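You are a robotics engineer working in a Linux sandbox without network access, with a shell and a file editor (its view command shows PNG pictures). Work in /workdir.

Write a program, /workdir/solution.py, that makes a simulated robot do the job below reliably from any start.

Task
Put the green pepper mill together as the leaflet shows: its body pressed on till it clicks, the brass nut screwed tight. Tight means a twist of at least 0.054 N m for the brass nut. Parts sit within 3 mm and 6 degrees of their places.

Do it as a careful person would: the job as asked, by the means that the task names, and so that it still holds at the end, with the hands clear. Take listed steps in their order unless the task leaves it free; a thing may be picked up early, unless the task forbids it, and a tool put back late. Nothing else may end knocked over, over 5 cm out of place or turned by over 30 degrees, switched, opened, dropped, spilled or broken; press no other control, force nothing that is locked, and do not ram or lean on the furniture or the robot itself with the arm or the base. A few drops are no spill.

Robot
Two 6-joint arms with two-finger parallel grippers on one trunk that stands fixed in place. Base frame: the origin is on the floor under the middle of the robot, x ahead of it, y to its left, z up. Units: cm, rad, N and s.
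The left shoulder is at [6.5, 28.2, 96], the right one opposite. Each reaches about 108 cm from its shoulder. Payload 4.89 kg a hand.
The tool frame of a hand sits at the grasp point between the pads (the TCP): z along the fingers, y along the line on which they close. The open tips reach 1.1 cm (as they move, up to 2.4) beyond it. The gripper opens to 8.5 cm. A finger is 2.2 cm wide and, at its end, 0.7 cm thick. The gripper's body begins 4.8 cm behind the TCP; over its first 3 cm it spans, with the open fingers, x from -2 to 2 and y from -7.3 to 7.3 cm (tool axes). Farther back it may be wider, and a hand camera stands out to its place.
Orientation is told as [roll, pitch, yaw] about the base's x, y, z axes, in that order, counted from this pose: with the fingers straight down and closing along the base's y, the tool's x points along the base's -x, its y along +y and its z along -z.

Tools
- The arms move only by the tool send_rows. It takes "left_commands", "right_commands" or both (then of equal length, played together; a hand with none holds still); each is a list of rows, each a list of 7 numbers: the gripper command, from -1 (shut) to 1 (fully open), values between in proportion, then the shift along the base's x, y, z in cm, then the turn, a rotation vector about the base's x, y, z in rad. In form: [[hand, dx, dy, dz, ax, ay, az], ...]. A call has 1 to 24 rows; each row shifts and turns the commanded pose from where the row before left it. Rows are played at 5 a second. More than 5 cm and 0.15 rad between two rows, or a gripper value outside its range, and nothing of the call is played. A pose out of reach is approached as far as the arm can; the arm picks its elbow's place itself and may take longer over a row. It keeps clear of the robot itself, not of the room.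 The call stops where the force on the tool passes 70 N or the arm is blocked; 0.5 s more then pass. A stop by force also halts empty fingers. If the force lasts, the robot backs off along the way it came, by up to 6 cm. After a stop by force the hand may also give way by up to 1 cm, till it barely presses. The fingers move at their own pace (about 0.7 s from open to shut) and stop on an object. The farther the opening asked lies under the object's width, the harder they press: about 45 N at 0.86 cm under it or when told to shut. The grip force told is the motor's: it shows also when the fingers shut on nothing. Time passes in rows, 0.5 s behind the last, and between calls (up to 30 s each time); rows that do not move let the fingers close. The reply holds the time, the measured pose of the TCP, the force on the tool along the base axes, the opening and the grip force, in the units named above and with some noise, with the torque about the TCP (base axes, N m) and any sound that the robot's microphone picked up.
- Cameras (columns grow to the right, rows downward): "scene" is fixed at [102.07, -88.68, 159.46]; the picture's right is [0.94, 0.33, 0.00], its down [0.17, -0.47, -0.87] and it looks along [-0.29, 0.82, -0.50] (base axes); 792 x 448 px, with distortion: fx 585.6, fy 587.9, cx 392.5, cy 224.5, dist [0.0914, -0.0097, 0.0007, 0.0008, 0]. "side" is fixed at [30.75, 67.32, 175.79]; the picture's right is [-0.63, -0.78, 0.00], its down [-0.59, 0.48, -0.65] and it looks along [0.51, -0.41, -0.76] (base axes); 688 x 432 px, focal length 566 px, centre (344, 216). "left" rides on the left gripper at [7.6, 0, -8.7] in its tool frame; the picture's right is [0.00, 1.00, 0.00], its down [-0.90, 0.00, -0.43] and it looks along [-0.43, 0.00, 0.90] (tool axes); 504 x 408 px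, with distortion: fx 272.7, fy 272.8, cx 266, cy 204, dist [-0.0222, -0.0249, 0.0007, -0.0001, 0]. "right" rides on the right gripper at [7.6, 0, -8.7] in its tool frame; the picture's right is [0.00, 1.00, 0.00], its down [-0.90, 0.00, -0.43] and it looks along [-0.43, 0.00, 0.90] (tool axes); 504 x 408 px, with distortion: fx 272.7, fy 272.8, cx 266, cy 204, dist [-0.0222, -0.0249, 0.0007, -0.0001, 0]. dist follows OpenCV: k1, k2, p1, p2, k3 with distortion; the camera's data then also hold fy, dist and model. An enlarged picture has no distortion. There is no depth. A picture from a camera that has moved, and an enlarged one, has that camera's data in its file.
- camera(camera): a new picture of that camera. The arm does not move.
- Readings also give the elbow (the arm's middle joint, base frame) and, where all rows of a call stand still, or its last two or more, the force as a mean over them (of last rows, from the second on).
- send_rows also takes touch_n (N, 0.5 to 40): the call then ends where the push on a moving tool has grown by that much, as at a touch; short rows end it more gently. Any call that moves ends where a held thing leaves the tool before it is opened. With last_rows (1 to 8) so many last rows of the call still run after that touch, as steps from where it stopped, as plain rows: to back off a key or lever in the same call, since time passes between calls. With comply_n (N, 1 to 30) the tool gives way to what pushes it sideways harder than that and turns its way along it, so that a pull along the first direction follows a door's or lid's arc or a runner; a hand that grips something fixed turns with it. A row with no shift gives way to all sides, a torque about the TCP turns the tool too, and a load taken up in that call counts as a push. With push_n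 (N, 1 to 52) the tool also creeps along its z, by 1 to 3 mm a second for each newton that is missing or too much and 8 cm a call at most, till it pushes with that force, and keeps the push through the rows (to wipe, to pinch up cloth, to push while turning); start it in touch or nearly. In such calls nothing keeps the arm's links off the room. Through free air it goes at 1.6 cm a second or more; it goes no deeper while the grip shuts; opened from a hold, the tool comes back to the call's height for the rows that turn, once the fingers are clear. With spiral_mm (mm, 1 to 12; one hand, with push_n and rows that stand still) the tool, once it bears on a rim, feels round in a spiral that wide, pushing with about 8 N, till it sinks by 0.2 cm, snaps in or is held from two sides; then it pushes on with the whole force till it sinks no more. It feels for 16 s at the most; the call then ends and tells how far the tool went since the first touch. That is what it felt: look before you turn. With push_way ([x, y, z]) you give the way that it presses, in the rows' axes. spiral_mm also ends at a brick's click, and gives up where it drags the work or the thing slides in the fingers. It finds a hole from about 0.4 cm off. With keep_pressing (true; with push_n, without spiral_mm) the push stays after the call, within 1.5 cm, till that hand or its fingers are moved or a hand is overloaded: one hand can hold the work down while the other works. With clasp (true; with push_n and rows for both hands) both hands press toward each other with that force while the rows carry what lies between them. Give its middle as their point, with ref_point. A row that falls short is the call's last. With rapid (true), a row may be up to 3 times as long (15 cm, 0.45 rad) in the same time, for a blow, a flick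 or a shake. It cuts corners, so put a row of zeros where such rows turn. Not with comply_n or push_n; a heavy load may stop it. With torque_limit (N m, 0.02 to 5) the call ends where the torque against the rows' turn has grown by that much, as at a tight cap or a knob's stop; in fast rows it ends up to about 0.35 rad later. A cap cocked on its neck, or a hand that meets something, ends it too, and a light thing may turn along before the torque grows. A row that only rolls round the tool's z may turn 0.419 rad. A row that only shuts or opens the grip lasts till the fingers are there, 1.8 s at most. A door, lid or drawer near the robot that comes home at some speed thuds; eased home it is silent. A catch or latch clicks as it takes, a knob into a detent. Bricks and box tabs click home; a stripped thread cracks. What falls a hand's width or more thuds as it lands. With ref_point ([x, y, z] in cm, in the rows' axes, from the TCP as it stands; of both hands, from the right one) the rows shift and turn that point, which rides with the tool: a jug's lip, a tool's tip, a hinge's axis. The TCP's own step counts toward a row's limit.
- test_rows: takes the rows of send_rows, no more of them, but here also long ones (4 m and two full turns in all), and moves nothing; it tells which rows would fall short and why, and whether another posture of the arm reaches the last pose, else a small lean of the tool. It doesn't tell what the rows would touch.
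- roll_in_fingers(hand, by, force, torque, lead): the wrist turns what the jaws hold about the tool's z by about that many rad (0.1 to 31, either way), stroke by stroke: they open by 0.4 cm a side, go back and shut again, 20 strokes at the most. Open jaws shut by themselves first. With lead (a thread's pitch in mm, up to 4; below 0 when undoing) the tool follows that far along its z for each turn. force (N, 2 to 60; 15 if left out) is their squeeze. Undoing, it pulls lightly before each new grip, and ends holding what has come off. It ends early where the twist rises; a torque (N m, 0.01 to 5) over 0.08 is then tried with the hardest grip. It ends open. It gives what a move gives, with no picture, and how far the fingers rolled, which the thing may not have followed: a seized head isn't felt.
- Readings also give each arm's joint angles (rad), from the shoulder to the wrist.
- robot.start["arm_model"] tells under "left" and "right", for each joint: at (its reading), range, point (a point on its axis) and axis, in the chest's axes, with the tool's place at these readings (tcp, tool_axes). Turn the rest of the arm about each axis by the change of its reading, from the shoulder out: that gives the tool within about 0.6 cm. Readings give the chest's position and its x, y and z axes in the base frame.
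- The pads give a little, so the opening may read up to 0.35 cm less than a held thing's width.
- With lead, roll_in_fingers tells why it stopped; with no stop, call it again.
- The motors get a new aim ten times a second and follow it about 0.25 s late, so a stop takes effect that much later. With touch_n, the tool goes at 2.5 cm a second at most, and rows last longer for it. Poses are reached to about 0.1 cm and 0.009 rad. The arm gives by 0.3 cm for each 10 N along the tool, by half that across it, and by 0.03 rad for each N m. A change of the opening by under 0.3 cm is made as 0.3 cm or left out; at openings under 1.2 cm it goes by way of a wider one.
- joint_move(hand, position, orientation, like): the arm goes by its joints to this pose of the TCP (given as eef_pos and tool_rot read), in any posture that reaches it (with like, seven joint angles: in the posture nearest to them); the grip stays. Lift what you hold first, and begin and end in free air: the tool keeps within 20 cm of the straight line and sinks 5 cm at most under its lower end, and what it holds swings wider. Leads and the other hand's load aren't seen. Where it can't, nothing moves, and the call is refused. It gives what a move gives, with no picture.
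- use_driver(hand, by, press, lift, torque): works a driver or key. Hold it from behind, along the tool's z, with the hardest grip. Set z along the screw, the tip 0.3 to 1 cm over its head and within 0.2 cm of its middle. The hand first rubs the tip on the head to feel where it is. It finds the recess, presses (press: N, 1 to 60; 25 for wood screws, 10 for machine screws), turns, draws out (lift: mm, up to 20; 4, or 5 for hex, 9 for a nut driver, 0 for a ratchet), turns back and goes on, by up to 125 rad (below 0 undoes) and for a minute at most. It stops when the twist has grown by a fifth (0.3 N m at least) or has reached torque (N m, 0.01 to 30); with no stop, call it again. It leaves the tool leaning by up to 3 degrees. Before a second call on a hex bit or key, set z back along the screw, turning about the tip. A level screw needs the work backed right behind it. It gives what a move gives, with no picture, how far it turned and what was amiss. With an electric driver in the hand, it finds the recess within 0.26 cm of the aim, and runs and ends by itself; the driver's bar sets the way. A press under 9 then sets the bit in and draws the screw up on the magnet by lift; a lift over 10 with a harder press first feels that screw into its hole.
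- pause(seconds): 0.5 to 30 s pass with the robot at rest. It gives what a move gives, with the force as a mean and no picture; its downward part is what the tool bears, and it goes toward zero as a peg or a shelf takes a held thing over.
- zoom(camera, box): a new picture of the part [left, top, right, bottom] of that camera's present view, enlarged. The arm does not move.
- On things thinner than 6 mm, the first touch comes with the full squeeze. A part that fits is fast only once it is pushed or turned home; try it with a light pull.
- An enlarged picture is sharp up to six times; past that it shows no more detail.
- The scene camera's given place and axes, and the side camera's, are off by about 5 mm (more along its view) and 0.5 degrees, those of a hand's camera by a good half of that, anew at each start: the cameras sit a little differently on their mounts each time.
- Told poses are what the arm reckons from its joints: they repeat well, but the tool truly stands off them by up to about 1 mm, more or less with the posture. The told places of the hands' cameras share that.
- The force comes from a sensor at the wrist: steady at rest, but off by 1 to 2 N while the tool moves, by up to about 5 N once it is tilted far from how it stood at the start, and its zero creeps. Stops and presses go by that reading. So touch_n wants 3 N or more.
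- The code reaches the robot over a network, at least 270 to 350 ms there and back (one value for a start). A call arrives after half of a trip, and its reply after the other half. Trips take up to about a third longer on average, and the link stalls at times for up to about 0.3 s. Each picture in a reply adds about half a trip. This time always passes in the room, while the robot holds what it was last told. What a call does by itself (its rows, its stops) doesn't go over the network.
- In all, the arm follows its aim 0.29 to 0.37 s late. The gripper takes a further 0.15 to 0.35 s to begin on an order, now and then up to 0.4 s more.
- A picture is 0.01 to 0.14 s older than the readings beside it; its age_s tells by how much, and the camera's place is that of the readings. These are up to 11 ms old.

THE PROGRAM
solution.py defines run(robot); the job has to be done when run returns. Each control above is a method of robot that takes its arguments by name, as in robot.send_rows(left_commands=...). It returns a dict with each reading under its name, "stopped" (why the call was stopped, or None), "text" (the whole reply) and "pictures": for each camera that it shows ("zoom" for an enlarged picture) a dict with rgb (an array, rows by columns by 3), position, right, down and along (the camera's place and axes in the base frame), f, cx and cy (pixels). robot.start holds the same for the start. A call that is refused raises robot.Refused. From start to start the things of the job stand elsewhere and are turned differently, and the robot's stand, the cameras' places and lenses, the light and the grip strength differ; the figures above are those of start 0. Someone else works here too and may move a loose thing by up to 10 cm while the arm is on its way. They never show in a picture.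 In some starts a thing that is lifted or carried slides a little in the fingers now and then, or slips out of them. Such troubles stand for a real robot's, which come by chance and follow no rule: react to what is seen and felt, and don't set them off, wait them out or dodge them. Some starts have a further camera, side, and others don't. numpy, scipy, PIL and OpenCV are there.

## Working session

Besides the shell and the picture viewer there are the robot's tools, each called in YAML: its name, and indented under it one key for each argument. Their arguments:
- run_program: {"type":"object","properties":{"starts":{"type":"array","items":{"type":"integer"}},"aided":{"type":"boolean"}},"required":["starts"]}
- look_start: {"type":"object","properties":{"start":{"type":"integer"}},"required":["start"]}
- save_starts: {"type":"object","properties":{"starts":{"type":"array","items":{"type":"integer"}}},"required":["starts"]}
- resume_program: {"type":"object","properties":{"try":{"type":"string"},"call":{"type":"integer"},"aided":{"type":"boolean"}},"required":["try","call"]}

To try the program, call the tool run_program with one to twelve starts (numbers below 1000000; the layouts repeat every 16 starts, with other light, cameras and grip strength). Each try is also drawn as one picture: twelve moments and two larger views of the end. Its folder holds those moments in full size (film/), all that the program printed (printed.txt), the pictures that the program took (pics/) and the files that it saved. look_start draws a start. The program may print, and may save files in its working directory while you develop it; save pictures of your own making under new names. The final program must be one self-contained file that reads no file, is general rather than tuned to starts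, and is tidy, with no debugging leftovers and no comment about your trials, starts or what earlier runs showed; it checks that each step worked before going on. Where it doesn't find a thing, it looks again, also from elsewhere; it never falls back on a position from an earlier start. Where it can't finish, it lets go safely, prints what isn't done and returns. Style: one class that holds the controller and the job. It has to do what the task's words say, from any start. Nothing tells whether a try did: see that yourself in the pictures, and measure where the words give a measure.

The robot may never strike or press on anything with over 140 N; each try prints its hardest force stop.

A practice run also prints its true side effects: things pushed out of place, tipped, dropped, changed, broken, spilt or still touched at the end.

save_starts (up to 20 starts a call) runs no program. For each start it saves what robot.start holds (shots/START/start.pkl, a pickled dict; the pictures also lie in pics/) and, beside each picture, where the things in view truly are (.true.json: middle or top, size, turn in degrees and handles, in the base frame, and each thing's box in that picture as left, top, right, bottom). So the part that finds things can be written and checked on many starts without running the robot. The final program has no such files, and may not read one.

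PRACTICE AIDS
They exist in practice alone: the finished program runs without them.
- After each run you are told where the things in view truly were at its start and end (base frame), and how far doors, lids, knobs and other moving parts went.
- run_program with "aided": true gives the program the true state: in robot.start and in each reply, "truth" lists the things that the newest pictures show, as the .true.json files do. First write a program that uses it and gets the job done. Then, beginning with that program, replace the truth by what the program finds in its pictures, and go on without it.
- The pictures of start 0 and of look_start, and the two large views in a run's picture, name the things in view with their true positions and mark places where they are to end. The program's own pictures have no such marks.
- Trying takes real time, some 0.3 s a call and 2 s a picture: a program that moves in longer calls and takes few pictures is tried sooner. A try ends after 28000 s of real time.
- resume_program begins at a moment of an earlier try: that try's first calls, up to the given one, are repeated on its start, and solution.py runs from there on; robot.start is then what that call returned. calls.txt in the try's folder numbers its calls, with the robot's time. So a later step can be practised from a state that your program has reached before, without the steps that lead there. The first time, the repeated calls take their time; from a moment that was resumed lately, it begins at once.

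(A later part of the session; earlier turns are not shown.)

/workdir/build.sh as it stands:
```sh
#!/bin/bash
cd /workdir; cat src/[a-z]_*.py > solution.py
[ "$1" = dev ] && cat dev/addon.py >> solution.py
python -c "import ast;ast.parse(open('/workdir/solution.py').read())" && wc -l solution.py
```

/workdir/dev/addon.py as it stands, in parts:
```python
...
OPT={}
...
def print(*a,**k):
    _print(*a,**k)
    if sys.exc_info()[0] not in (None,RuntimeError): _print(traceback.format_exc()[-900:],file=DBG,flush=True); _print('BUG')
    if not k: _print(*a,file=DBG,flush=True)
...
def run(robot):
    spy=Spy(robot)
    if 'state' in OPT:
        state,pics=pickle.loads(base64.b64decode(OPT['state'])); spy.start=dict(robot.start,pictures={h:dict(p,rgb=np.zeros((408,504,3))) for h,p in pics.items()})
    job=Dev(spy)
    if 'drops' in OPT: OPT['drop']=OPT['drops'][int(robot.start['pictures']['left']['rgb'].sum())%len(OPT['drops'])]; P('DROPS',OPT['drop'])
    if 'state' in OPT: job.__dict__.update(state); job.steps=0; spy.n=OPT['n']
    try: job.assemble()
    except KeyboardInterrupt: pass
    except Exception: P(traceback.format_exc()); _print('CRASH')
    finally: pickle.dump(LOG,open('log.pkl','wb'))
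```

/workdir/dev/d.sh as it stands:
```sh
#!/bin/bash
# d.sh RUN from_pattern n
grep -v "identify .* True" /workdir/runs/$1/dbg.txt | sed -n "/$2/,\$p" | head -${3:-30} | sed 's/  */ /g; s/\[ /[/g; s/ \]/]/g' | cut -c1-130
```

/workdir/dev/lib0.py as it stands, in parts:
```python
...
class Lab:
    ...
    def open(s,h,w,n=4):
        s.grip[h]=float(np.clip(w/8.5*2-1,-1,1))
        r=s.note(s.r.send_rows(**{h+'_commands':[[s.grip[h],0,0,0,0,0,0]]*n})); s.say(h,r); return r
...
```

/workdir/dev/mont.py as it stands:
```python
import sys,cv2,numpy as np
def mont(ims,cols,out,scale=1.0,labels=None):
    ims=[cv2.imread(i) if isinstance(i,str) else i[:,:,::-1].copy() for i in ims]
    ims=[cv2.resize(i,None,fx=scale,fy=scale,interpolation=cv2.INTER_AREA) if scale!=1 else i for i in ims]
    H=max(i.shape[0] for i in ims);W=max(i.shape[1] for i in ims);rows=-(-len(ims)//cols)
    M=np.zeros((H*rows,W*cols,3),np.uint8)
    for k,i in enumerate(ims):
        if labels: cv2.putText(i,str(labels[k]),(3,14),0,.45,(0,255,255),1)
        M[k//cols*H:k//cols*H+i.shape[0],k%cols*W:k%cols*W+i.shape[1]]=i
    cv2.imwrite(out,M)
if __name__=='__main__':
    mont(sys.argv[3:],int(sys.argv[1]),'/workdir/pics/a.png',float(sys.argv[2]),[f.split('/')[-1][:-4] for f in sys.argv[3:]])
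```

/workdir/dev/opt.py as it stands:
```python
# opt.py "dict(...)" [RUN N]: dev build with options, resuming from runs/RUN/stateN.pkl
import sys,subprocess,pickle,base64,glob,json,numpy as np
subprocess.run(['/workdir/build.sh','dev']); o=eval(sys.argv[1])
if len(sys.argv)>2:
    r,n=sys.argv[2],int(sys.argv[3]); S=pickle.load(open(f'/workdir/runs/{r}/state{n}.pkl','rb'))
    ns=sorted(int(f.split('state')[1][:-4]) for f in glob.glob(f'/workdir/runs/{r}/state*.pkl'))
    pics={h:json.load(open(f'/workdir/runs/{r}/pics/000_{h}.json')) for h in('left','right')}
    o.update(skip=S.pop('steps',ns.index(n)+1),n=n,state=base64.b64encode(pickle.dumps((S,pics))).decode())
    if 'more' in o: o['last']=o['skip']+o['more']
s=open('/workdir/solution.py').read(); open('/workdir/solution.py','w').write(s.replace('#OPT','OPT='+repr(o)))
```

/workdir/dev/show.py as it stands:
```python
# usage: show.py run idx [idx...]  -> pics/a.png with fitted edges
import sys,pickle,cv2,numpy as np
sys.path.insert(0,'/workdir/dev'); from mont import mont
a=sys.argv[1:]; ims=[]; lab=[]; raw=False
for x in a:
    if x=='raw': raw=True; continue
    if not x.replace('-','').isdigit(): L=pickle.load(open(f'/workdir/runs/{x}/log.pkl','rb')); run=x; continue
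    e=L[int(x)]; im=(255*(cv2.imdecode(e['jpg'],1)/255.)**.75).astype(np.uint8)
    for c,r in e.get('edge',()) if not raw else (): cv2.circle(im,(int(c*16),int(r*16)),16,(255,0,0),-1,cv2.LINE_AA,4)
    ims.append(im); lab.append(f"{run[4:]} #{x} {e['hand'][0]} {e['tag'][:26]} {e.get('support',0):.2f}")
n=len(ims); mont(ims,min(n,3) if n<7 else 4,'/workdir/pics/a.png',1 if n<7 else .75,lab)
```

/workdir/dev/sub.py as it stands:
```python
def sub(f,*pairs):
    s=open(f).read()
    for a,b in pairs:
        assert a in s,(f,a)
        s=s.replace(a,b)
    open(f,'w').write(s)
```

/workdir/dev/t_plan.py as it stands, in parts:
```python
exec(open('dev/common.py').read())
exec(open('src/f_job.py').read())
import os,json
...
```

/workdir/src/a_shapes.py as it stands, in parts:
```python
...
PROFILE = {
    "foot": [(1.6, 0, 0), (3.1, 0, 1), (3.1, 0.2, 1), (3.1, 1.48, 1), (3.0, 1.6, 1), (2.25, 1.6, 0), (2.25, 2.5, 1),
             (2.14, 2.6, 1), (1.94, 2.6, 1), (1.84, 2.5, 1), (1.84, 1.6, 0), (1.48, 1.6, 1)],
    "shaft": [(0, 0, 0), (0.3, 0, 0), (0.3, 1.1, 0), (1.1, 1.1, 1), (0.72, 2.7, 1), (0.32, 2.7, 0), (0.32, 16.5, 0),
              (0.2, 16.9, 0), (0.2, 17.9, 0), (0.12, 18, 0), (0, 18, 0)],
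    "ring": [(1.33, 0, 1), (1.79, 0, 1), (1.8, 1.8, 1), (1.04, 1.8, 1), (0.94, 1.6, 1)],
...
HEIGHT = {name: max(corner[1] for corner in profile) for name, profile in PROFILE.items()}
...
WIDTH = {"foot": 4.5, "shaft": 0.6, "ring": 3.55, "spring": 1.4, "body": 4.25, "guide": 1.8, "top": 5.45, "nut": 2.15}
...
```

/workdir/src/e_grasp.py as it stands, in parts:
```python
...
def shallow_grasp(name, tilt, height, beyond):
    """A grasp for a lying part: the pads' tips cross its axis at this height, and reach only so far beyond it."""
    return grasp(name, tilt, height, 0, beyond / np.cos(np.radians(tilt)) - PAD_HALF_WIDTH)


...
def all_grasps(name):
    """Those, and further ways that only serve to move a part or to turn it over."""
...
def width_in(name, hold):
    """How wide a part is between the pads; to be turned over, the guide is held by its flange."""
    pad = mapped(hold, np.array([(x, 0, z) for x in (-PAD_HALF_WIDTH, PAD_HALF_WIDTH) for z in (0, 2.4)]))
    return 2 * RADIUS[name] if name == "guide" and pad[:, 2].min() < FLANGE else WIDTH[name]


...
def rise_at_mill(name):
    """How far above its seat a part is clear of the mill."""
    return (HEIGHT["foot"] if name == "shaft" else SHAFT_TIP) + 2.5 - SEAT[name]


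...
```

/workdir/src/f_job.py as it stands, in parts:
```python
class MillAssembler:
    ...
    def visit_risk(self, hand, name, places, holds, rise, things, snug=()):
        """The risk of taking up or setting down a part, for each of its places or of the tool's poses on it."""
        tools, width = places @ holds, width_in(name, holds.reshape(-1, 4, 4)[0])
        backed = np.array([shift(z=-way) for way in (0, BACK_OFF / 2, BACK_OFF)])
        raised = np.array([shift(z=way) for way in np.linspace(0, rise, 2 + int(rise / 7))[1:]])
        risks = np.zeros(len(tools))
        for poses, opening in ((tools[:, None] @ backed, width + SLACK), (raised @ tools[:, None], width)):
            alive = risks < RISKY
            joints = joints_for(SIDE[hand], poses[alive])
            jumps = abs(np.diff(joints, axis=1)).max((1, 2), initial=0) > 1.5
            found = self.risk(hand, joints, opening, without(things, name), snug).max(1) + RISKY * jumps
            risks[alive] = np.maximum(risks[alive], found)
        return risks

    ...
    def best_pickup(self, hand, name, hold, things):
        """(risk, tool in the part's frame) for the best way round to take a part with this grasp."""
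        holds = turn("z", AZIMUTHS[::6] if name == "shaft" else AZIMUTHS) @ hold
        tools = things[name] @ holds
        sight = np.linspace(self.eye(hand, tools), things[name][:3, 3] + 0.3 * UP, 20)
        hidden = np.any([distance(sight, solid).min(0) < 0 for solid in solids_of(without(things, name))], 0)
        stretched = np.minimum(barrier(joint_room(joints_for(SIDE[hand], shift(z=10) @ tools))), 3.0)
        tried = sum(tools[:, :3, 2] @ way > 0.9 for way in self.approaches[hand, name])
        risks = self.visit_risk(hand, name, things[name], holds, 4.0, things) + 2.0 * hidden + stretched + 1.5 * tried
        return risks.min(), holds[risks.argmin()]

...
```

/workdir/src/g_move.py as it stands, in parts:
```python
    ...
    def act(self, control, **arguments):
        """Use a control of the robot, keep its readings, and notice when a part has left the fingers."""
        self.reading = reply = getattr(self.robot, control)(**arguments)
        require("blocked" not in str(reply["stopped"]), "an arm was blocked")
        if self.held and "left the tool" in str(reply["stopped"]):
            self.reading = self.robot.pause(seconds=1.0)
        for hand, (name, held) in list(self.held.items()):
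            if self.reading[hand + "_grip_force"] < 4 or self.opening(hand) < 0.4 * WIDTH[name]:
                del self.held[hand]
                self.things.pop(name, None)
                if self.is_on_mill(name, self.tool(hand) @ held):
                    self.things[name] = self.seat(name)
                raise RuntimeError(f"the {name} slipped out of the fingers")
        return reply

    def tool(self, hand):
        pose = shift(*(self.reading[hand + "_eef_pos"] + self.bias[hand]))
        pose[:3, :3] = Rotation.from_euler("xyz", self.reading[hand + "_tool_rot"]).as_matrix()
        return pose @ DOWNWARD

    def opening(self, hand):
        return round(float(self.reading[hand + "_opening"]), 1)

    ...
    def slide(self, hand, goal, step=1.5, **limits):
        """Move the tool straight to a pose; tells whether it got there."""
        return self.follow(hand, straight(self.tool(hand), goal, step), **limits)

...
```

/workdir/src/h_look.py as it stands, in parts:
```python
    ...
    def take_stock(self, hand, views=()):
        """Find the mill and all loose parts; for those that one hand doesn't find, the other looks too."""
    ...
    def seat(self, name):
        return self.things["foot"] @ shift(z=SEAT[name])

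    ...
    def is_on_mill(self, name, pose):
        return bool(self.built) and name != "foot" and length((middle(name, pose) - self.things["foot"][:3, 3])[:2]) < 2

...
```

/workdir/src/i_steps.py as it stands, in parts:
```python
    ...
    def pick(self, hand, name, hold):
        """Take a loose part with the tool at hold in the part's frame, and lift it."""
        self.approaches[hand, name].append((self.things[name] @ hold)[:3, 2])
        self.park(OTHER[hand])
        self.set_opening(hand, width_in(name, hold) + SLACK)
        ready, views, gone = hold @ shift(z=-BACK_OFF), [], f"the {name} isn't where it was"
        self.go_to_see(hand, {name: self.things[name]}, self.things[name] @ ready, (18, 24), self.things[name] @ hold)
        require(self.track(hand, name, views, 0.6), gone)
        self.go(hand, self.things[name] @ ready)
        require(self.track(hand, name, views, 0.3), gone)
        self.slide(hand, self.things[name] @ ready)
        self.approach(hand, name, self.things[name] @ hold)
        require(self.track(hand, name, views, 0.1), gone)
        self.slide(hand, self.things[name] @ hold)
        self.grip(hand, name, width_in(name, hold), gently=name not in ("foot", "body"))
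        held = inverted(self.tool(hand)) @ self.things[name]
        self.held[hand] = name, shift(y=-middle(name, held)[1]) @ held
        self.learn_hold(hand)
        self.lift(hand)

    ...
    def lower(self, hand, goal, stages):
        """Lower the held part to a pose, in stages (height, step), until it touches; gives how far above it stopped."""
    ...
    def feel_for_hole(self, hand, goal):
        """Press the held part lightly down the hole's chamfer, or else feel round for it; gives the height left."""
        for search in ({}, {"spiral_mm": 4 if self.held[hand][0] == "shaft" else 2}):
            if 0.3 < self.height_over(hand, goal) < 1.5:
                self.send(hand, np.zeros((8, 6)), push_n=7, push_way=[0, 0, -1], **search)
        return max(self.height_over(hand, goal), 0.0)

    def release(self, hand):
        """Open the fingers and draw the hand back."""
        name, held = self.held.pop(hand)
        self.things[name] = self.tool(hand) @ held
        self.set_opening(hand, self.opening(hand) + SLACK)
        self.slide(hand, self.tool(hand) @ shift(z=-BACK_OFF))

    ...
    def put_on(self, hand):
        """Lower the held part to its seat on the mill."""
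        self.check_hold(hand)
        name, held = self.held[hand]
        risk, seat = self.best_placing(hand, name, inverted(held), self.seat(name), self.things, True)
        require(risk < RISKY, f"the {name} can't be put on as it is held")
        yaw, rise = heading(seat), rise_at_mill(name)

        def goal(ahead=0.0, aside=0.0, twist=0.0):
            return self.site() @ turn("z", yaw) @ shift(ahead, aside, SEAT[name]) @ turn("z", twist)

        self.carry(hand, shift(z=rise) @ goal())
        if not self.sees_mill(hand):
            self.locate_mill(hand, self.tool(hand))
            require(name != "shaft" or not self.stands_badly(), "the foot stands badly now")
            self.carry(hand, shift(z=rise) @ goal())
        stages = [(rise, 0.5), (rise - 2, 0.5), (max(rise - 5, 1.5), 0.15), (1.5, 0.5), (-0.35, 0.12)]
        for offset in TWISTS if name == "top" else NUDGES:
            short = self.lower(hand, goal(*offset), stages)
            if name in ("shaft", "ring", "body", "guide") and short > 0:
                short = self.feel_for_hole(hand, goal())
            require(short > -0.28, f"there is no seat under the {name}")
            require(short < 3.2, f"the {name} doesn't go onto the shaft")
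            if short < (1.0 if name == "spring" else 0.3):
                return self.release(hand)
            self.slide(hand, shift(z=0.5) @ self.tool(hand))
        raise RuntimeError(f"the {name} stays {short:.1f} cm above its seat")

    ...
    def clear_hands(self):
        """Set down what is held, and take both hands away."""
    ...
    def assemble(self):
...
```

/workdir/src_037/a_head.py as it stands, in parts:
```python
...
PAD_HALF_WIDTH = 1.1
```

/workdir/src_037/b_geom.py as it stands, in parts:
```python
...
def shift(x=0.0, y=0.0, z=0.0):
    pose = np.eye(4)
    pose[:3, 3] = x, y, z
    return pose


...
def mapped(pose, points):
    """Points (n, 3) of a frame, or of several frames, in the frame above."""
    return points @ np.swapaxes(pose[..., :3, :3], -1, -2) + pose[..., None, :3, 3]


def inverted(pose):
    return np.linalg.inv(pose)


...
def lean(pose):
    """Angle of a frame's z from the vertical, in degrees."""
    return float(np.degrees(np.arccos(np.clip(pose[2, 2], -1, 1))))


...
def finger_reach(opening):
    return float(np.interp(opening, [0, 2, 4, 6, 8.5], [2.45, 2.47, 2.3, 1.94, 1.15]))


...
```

```bash
cd /workdir; python3 - <<'E'
import sys; sys.path.insert(0,'dev')
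from sub import sub
sub('src/g_move.py',('''        if self.held and "left the tool" in str(reply["stopped"]):
            self.reading = self.robot.pause(seconds=1.0)
        for hand, (name, held) in list(self.held.items()):
            if self.reading[hand + "_grip_force"] < 4 or self.opening(hand) < 0.4 * WIDTH[name]:
''','''        if self.held and ("left the tool" in str(reply["stopped"]) or any(map(self.feels_empty, self.held))):
            self.reading = self.robot.pause(seconds=1.0)
        for hand, (name, held) in list(self.held.items()):
            if self.feels_empty(hand):
'''),('''    def tool(self, hand):''','''    def feels_empty(self, hand):
        return self.reading[hand + "_grip_force"] < 4 or self.opening(hand) < 0.4 * WIDTH[self.held[hand][0]]

    def tool(self, hand):'''))
sub('src/i_steps.py',('''gently=name not in ("foot", "body"))''','''gently=name in ("spring", "guide", "top", "nut"))'''),
('''            short = self.lower(hand, goal(*offset), stages)
            if name in ("shaft", "ring", "body", "guide") and short > 0:
                short = self.feel_for_hole(hand, goal())
''','''            short, allowed = self.lower(hand, goal(*offset), stages), 1.0 if name == "spring" else 0.3
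            if name in ("shaft", "ring", "body", "guide") and short > allowed:
                short, allowed = self.feel_for_hole(hand, goal()), 0.18
'''),('''            if short < (1.0 if name == "spring" else 0.3):
                return self.release(hand)
            self.slide(hand, shift(z=0.5) @ self.tool(hand))
''','''            if short < allowed:
                return self.release(hand)
            self.slide(hand, shift(z=max(0.5, 1.5 - short)) @ self.tool(hand))
'''))
sub('src/f_job.py',('''np.linspace(0, rise, 2 + int(rise / 7))[1:]])''','''np.linspace(0, rise, 2 + int(rise / 7))])'''),
('''        risks = self.visit_risk(hand, name, things[name], holds, 4.0, things) + 2.0 * hidden + stretched + 1.5 * tried
''','''        rise, snug = (rise_at_mill(name), self.built) if self.is_on_mill(name, things[name]) else (4.0, ())
        risks = self.visit_risk(hand, name, things[name], holds, rise, things, snug)
        risks += 2.0 * hidden + stretched + 1.5 * tried
'''))
sub('dev/addon.py',("    try: job.assemble()\n","    if 'onmill' in OPT: job.things[OPT['onmill']]=job.seat(OPT['onmill'])\n    try: job.assemble()\n"))
E
python3 dev/opt.py "dict(onmill='ring',more=2)" 040_start128 128
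```

```text
2067 solution.py
```

resume_program:
  try: "040_start128"
  call: 162
  aided: true

```text
start 128: the program ran to its end; ended at 434 s after 76 calls; force stops 0; side effects: none; picture: runs/041_start128/film.png
truly, at the start (base frame, cm): mill foot middle [82.5, 7.3, 91.3], turned -104.0 degrees; mill shaft middle [90.5, -10.0, 99.7], turned -90.0 degrees; grinding ring middle [87.2, 19.5, 90.9], turned -161.0 degrees; mill spring middle [81.2, -18.9, 91.2], turned -92.0 degrees; shaft guide middle [71.6, 19.5, 91.3], turned 53.0 degrees; green mill top middle [72.6, 3.8, 92.2], turned 130.0 degrees; green mill body middle [78.8, -9.2, 92.7], turned 110.0 degrees; brass nut middle [83.5, 0.8, 90.8], turned 7.0 degrees; dish cloth middle [81.7, -33.2, 90.1], its own corners [[69.6, -20.8, 90.3], [69.1, -44.4, 90.1], [93.0, -45.1, 90.1], [93.5, -21.4, 90.1]], 100% lying open; shaft rack middle [90.5, -10.0, 90.9], turned -90.0 degrees
truly, at the end (base frame, cm): mill foot middle [73.0, 11.9, 91.3], turned -74.0 degrees; mill shaft middle [73.0, 11.9, 99.6], turned -58.0 degrees; grinding ring middle [73.0, 11.9, 92.5], turned -160.0 degrees; mill spring middle [73.0, 11.8, 94.4], turned -167.0 degrees; shaft guide middle [71.6, 19.5, 91.3], turned 53.0 degrees; green mill top middle [72.6, 3.8, 92.2], turned 130.0 degrees; green mill body middle [78.8, -9.2, 92.7], turned 110.0 degrees; brass nut middle [83.5, 0.8, 90.8], turned 7.0 degrees; shaft rack middle [90.5, -10.0, 90.9], turned -90.0 degrees; leaflet middle [82.2, 46.9, 103.3], turned -89.0 degrees
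truly, parts that move: salt mill head turns from 0 (shut) to 360 (open) degrees: 0 at the start, 0 to 0 on the way, 0 at the end; salt mill nut turns from 0 (shut) to 180 (open) degrees: 0 at the start, 0 to 0 on the way, 0 at the end; kitchen scale tare button slides from 0 (shut) to 2 (open) mm: -0 at the start, -0 to -0 on the way, -0 at the end; kettle switch turns from 0 (shut) to 14 (open) degrees: 0 at the start, 0 to 0 on the way, 0 at the end
Trouble: the fingers didn't get the ring.
```

```bash
cd /workdir; dev/d.sh 041_start128 "add ring" 32; python3 dev/show.py 041_start128 raw 5 25 26 27
```

```text
[128|290] == add ring
 track foot #0 [0.41 0.39] err[0.15 -0.08 0.1] lean 0/0
 track foot #1 [0.39 0.38] err[0.16 -0.04 0.04] lean 0/0
 [133|296] seated ring False #2 [0.38] err[0.13 0.08 -0.36] lean 0/14
[133|296] pick ring left tilt 62 world 62 [72.38 12.56 95.67]
 track ring #3 [0.93 0.19 0.93] err[-0.08 0.14 0.03] lean 14/14
 track ring #4 [0.89 0.2 0.9] err[-0.09 0.15 0.03] lean 14/14
 track ring #5 [0.86 0.2 0.92] err[-0.08 0.14 0.03] lean 14/14
Trouble: the fingers didn't get the ring.
 track foot #22 [0.45 0.46] err[0.12 -0.08 0.14] lean 0/0
 track foot #23 [0.42 0.41] err[0.14 -0.07 0.12] lean 0/0
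 [177|372] seated ring True #24 [0.89] err[0.14 -0.07 0.12] lean 0/0
[177|372] == add spring
 track foot #25 [0.41 0.41] err[0.06 -0.04 0.08] lean 0/0
 track foot #26 [0.41 0.44] err[0.17 -0.03 0.06] lean 0/0
[181|380] pick spring right tilt 42 world 42 [81.6 -19.74 93.35]
 track spring #27 [0.96 0.96] err[0.14 -0.14 0.09] lean 0/0
 track spring #28 [0.9 0.88] err[0.18 -0.02 0.09] lean 0/0
 track spring #29 [0.85 0.76] err[0.18 -0.02 0.09] lean 0/0
 opening 1.41 19.4
 hold #29 [] [0. 0. 0.] 0.0 err[0.1 0.07 0.14] lean 0/1
 carry 41 rows; from [81.63 -19.76 97.32] z [7. 11. 11. 11. 11. 11. 16. 21. 24. 24. 24.]
 SEES own spring True #30 [0.63] vis 0.32
 hold #30 [] [0. 0. 0.] 0.0 err[0.21 0.09 0.04] lean 0/1
 hold #30 [] [0. 0. 0.] 0.0 err[0.24 0.05 0.09] lean 0/1
 [201|430] lowered, short 0.00 [1.6, 0.6, -0.6] [73.17 11.87 93.26]
 [204|433] seated spring True #31 [0.76] err[0.17 0.07 0.06] lean 0/0
```

View /workdir/pics/a.png

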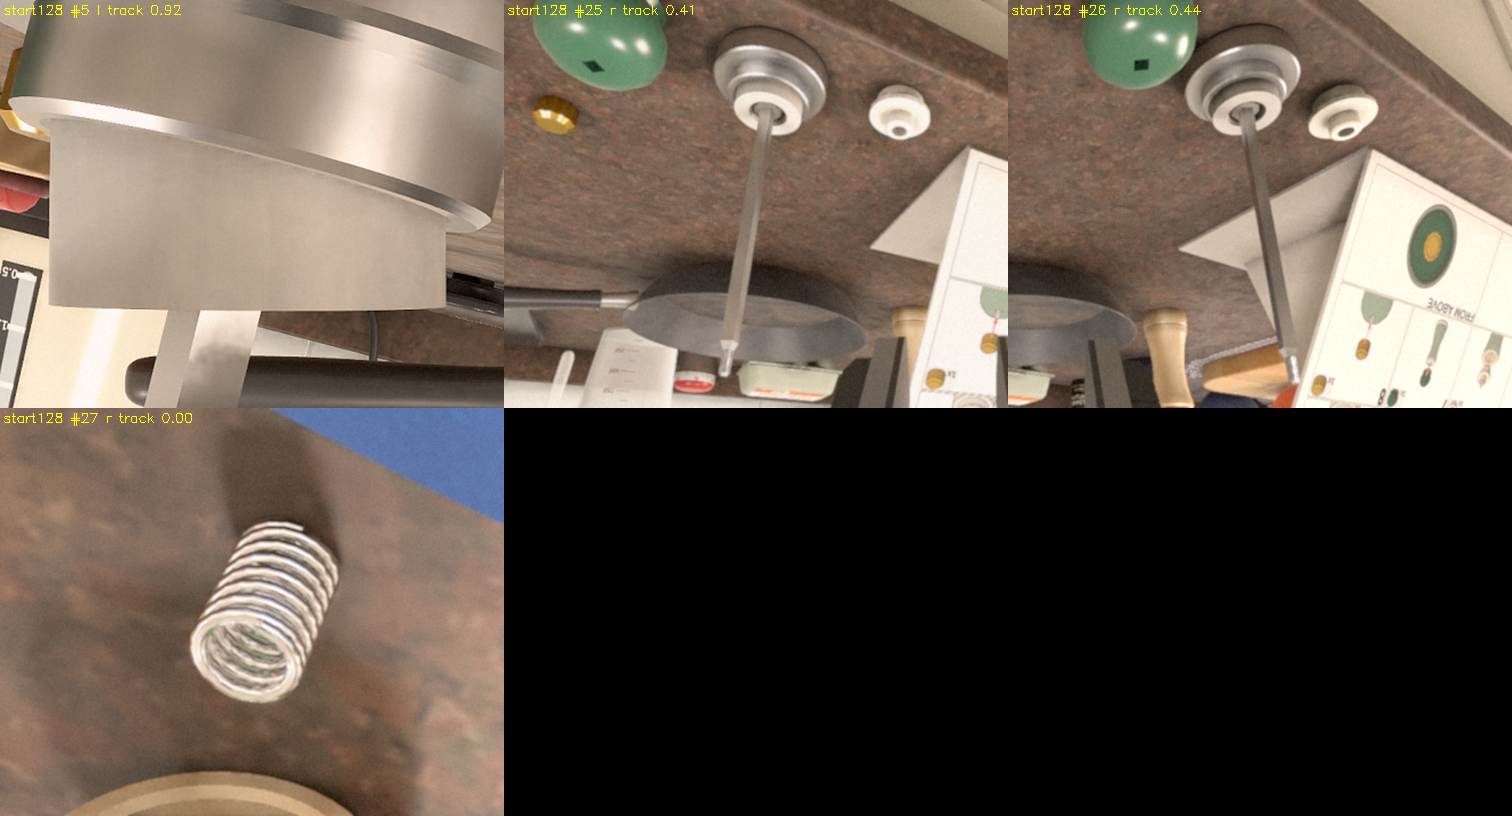

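```bash
cd /workdir; cat > dev/t_grasps.py <<'E'
exec(open('/workdir/dev/common.py').read())
for n in PROFILE:
    out=[]
    for k,h in enumerate(all_grasps(n)):
        w=width_in(n,h); tip=finger_reach(w); z=np.arange(0,HEIGHT[n],.02); p=mapped(inverted(h),np.c_[0*z,0*z,z])
        ins=(abs(p[:,0])<1.1)&(p[:,2]<tip)&(p[:,2]>tip-3.7)
        pr=np.array([(a[1],a[0],b[1],b[0]) for a,b in zip(PROFILE[n],PROFILE[n][1:]) if a[1]!=b[1]])
        r=np.array([max([np.interp(q,sorted([s[0],s[2]]),[s[1],s[3]] if s[0]<s[2] else [s[3],s[1]]) for s in pr if min(s[0],s[2])<=q<=max(s[0],s[2])]+[0]) for q in z])
        if not ins.any(): out.append(f'#{k} t{180-lean(h):.0f} MISS'); continue
        m=2*r[ins].max(); L=.02*(2*r[ins]>m-.08).sum()
        if abs(m-w)>.2 or L<.28: out.append(f'#{k} t{180-lean(h):.0f} w{m:.2f} L{L:.2f} z{z[ins].min():.1f}-{z[ins].max():.1f}')
    print(n,WIDTH[n],len(all_grasps(n)),out)
E
python3 dev/t_grasps.py
```

```text
foot 4.5 8 []
shaft 0.6 12 []
ring 3.55 28 ['#14 t62 MISS', '#27 t118 MISS']
spring 1.4 29 []
body 4.25 17 ['#3 t42 w4.74 L0.20 z6.0-9.2', '#4 t60 w4.58 L0.34 z6.3-8.9', '#5 t80 w4.54 L0.38 z6.5-8.7', '#6 t72 w4.53 L0.40 z4.1-6.3', '#7 t72 w4.51 L0.38 z6.3-8.5', '#8 t90 w4.51 L0.40 z4.1-6.3', '#9 t90 w4.50 L0.38 z6.3-8.5', '#10 t108 w4.53 L0.40 z4.1-6.3', '#11 t108 w4.51 L0.38 z6.3-8.5', '#12 t120 w4.55 L0.40 z3.9-6.5', '#13 t120 w4.53 L0.38 z6.1-8.7', '#14 t135 w4.48 L0.40 z4.3-7.3']
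guide 1.8 16 []
top 5.45 34 ['#19 t40 w3.88 L0.06 z4.0-4.4', '#20 t62 MISS', '#32 t140 w4.70 L0.20 z0.0-0.4', '#33 t118 MISS']
nut 2.15 34 []
```

```bash
cd /workdir; python3 - <<'E'
import sys; sys.path.insert(0,'dev')
from sub import sub
sub('src/e_grasp.py',("0, beyond / np.cos(np.radians(tilt)) - PAD_HALF_WIDTH)","0, min(beyond / np.cos(np.radians(tilt)) - PAD_HALF_WIDTH, 0.8))"))
sub('dev/addon.py',("job.things[OPT['onmill']]=job.seat(OPT['onmill'])","job.things[OPT['onmill']]=job.seat(OPT['onmill']); job.clear_hands(); job.take_stock('right')"))
E
python3 dev/t_grasps.py | grep -v body; python3 dev/opt.py "dict(onmill='ring',more=1)" 040_start128 128
```

```text
foot 4.5 8 []
shaft 0.6 12 []
ring 3.55 28 []
spring 1.4 29 []
guide 1.8 16 []
top 5.45 34 ['#32 t140 w5.40 L0.18 z0.0-2.2', '#33 t118 w5.40 L0.18 z0.1-2.2']
nut 2.15 34 []
2067 solution.py
```

resume_program:
  try: "040_start128"
  call: 162
  aided: true

```text
start 128: the program ran to its end; ended at 415 s after 69 calls; force stops 0; side effects: none; picture: runs/042_start128/film.png
truly, at the start (base frame, cm): mill foot middle [82.5, 7.3, 91.3], turned -104.0 degrees; mill shaft middle [90.5, -10.0, 99.7], turned -90.0 degrees; grinding ring middle [87.2, 19.5, 90.9], turned -161.0 degrees; mill spring middle [81.2, -18.9, 91.2], turned -92.0 degrees; shaft guide middle [71.6, 19.5, 91.3], turned 53.0 degrees; green mill top middle [72.6, 3.8, 92.2], turned 130.0 degrees; green mill body middle [78.8, -9.2, 92.7], turned 110.0 degrees; brass nut middle [83.5, 0.8, 90.8], turned 7.0 degrees; dish cloth middle [81.7, -33.2, 90.1], its own corners [[69.6, -20.8, 90.3], [69.1, -44.4, 90.1], [93.0, -45.1, 90.1], [93.5, -21.4, 90.1]], 100% lying open; shaft rack middle [90.5, -10.0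, 90.9], turned -90.0 degrees
truly, at the end (base frame, cm): mill foot middle [73.0, 12.0, 91.3], turned -75.0 degrees; mill shaft middle [73.0, 12.0, 99.6], turned -61.0 degrees; grinding ring middle [73.0, 12.0, 92.5], turned 135.0 degrees; mill spring middle [81.2, -18.9, 91.2], turned -92.0 degrees; shaft guide middle [71.6, 19.5, 91.3], turned 53.0 degrees; green mill top middle [72.6, 3.8, 92.2], turned 130.0 degrees; green mill body middle [78.8, -9.2, 92.7], turned 110.0 degrees; brass nut middle [83.5, 0.8, 90.8], turned 7.0 degrees; shaft rack middle [90.5, -10.0, 90.9], turned -90.0 degrees; leaflet middle [82.2, 46.9, 103.3], turned -89.0 degrees; frying pan middle [111.0, 11.0, 94.3], turned -102.0 degrees
truly, parts that move: salt mill nut turns from 0 (shut) to 180 (open) degrees: 0 at the start, 0 to 0 on the way, 0 at the end; salt mill head turns from 0 (shut) to 360 (open) degrees: 0 at the start, 0 to 0 on the way, 0 at the end
```

```bash
cd /workdir; dev/d.sh 042_start128 "add ring" 32
```

```text
[159|340] == add ring
 track foot #17 [0.44 0.44] err[0.09 -0.1 0.15] lean 0/0
 track foot #18 [0.41 0.39] err[0.13 -0.07 0.09] lean 0/0
 [164|346] seated ring False #19 [0.29] err[0.1 0.02 0.04] lean 13/14
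 track foot #20 [0.6 0.6] err[-0.03 0.09 0.09] lean 0/0
 track foot #21 [0.57 0.55] err[0.02 0.06 0.05] lean 0/0
[169|359] pick ring left tilt 50 world 38 [72.61 11.95 95.55]
 track ring #22 [0.89 0.26 0.9] err[-0.1 0.08 0.1] lean 14/14
 track ring #23 [0.88 0.21 0.87] err[-0.07 0.07 0.08] lean 14/14
 track ring #24 [0.85 0.16 0.83] err[-0.06 0.07 0.07] lean 14/14
 opening 3.48 39.3
 hold #26 [0.8 0.8 0.8] [-0. -0. -0.] 0.0 err[-0. 0.03 0.11] lean 14/14
 carry 13 rows; from [72.43 12.07 114.5] z [25. 25. 24. 24.]
 SEES own ring True #27 [0.81] vis 0.25
 hold #28 [0.09 0.61 0.66] SLID [0.36 0. 0.29] 0.6 err[-0.04 0.09 0.04] lean 0/1
 hold #29 [0.81 0.82 0.84] [0.01 0. -0.] 0.2 err[-0.05 0.05 0.06] lean 0/0
 [194|410] lowered, short 0.04 [0.1, -0.7, 0.2] [73.02 12.06 91.65]
 [197|414] seated ring True #30 [0.93] err[0.02 0.06 0.05] lean 0/0
```

```bash
cd /workdir; ./build.sh dev
```

```text
2067 solution.py
```

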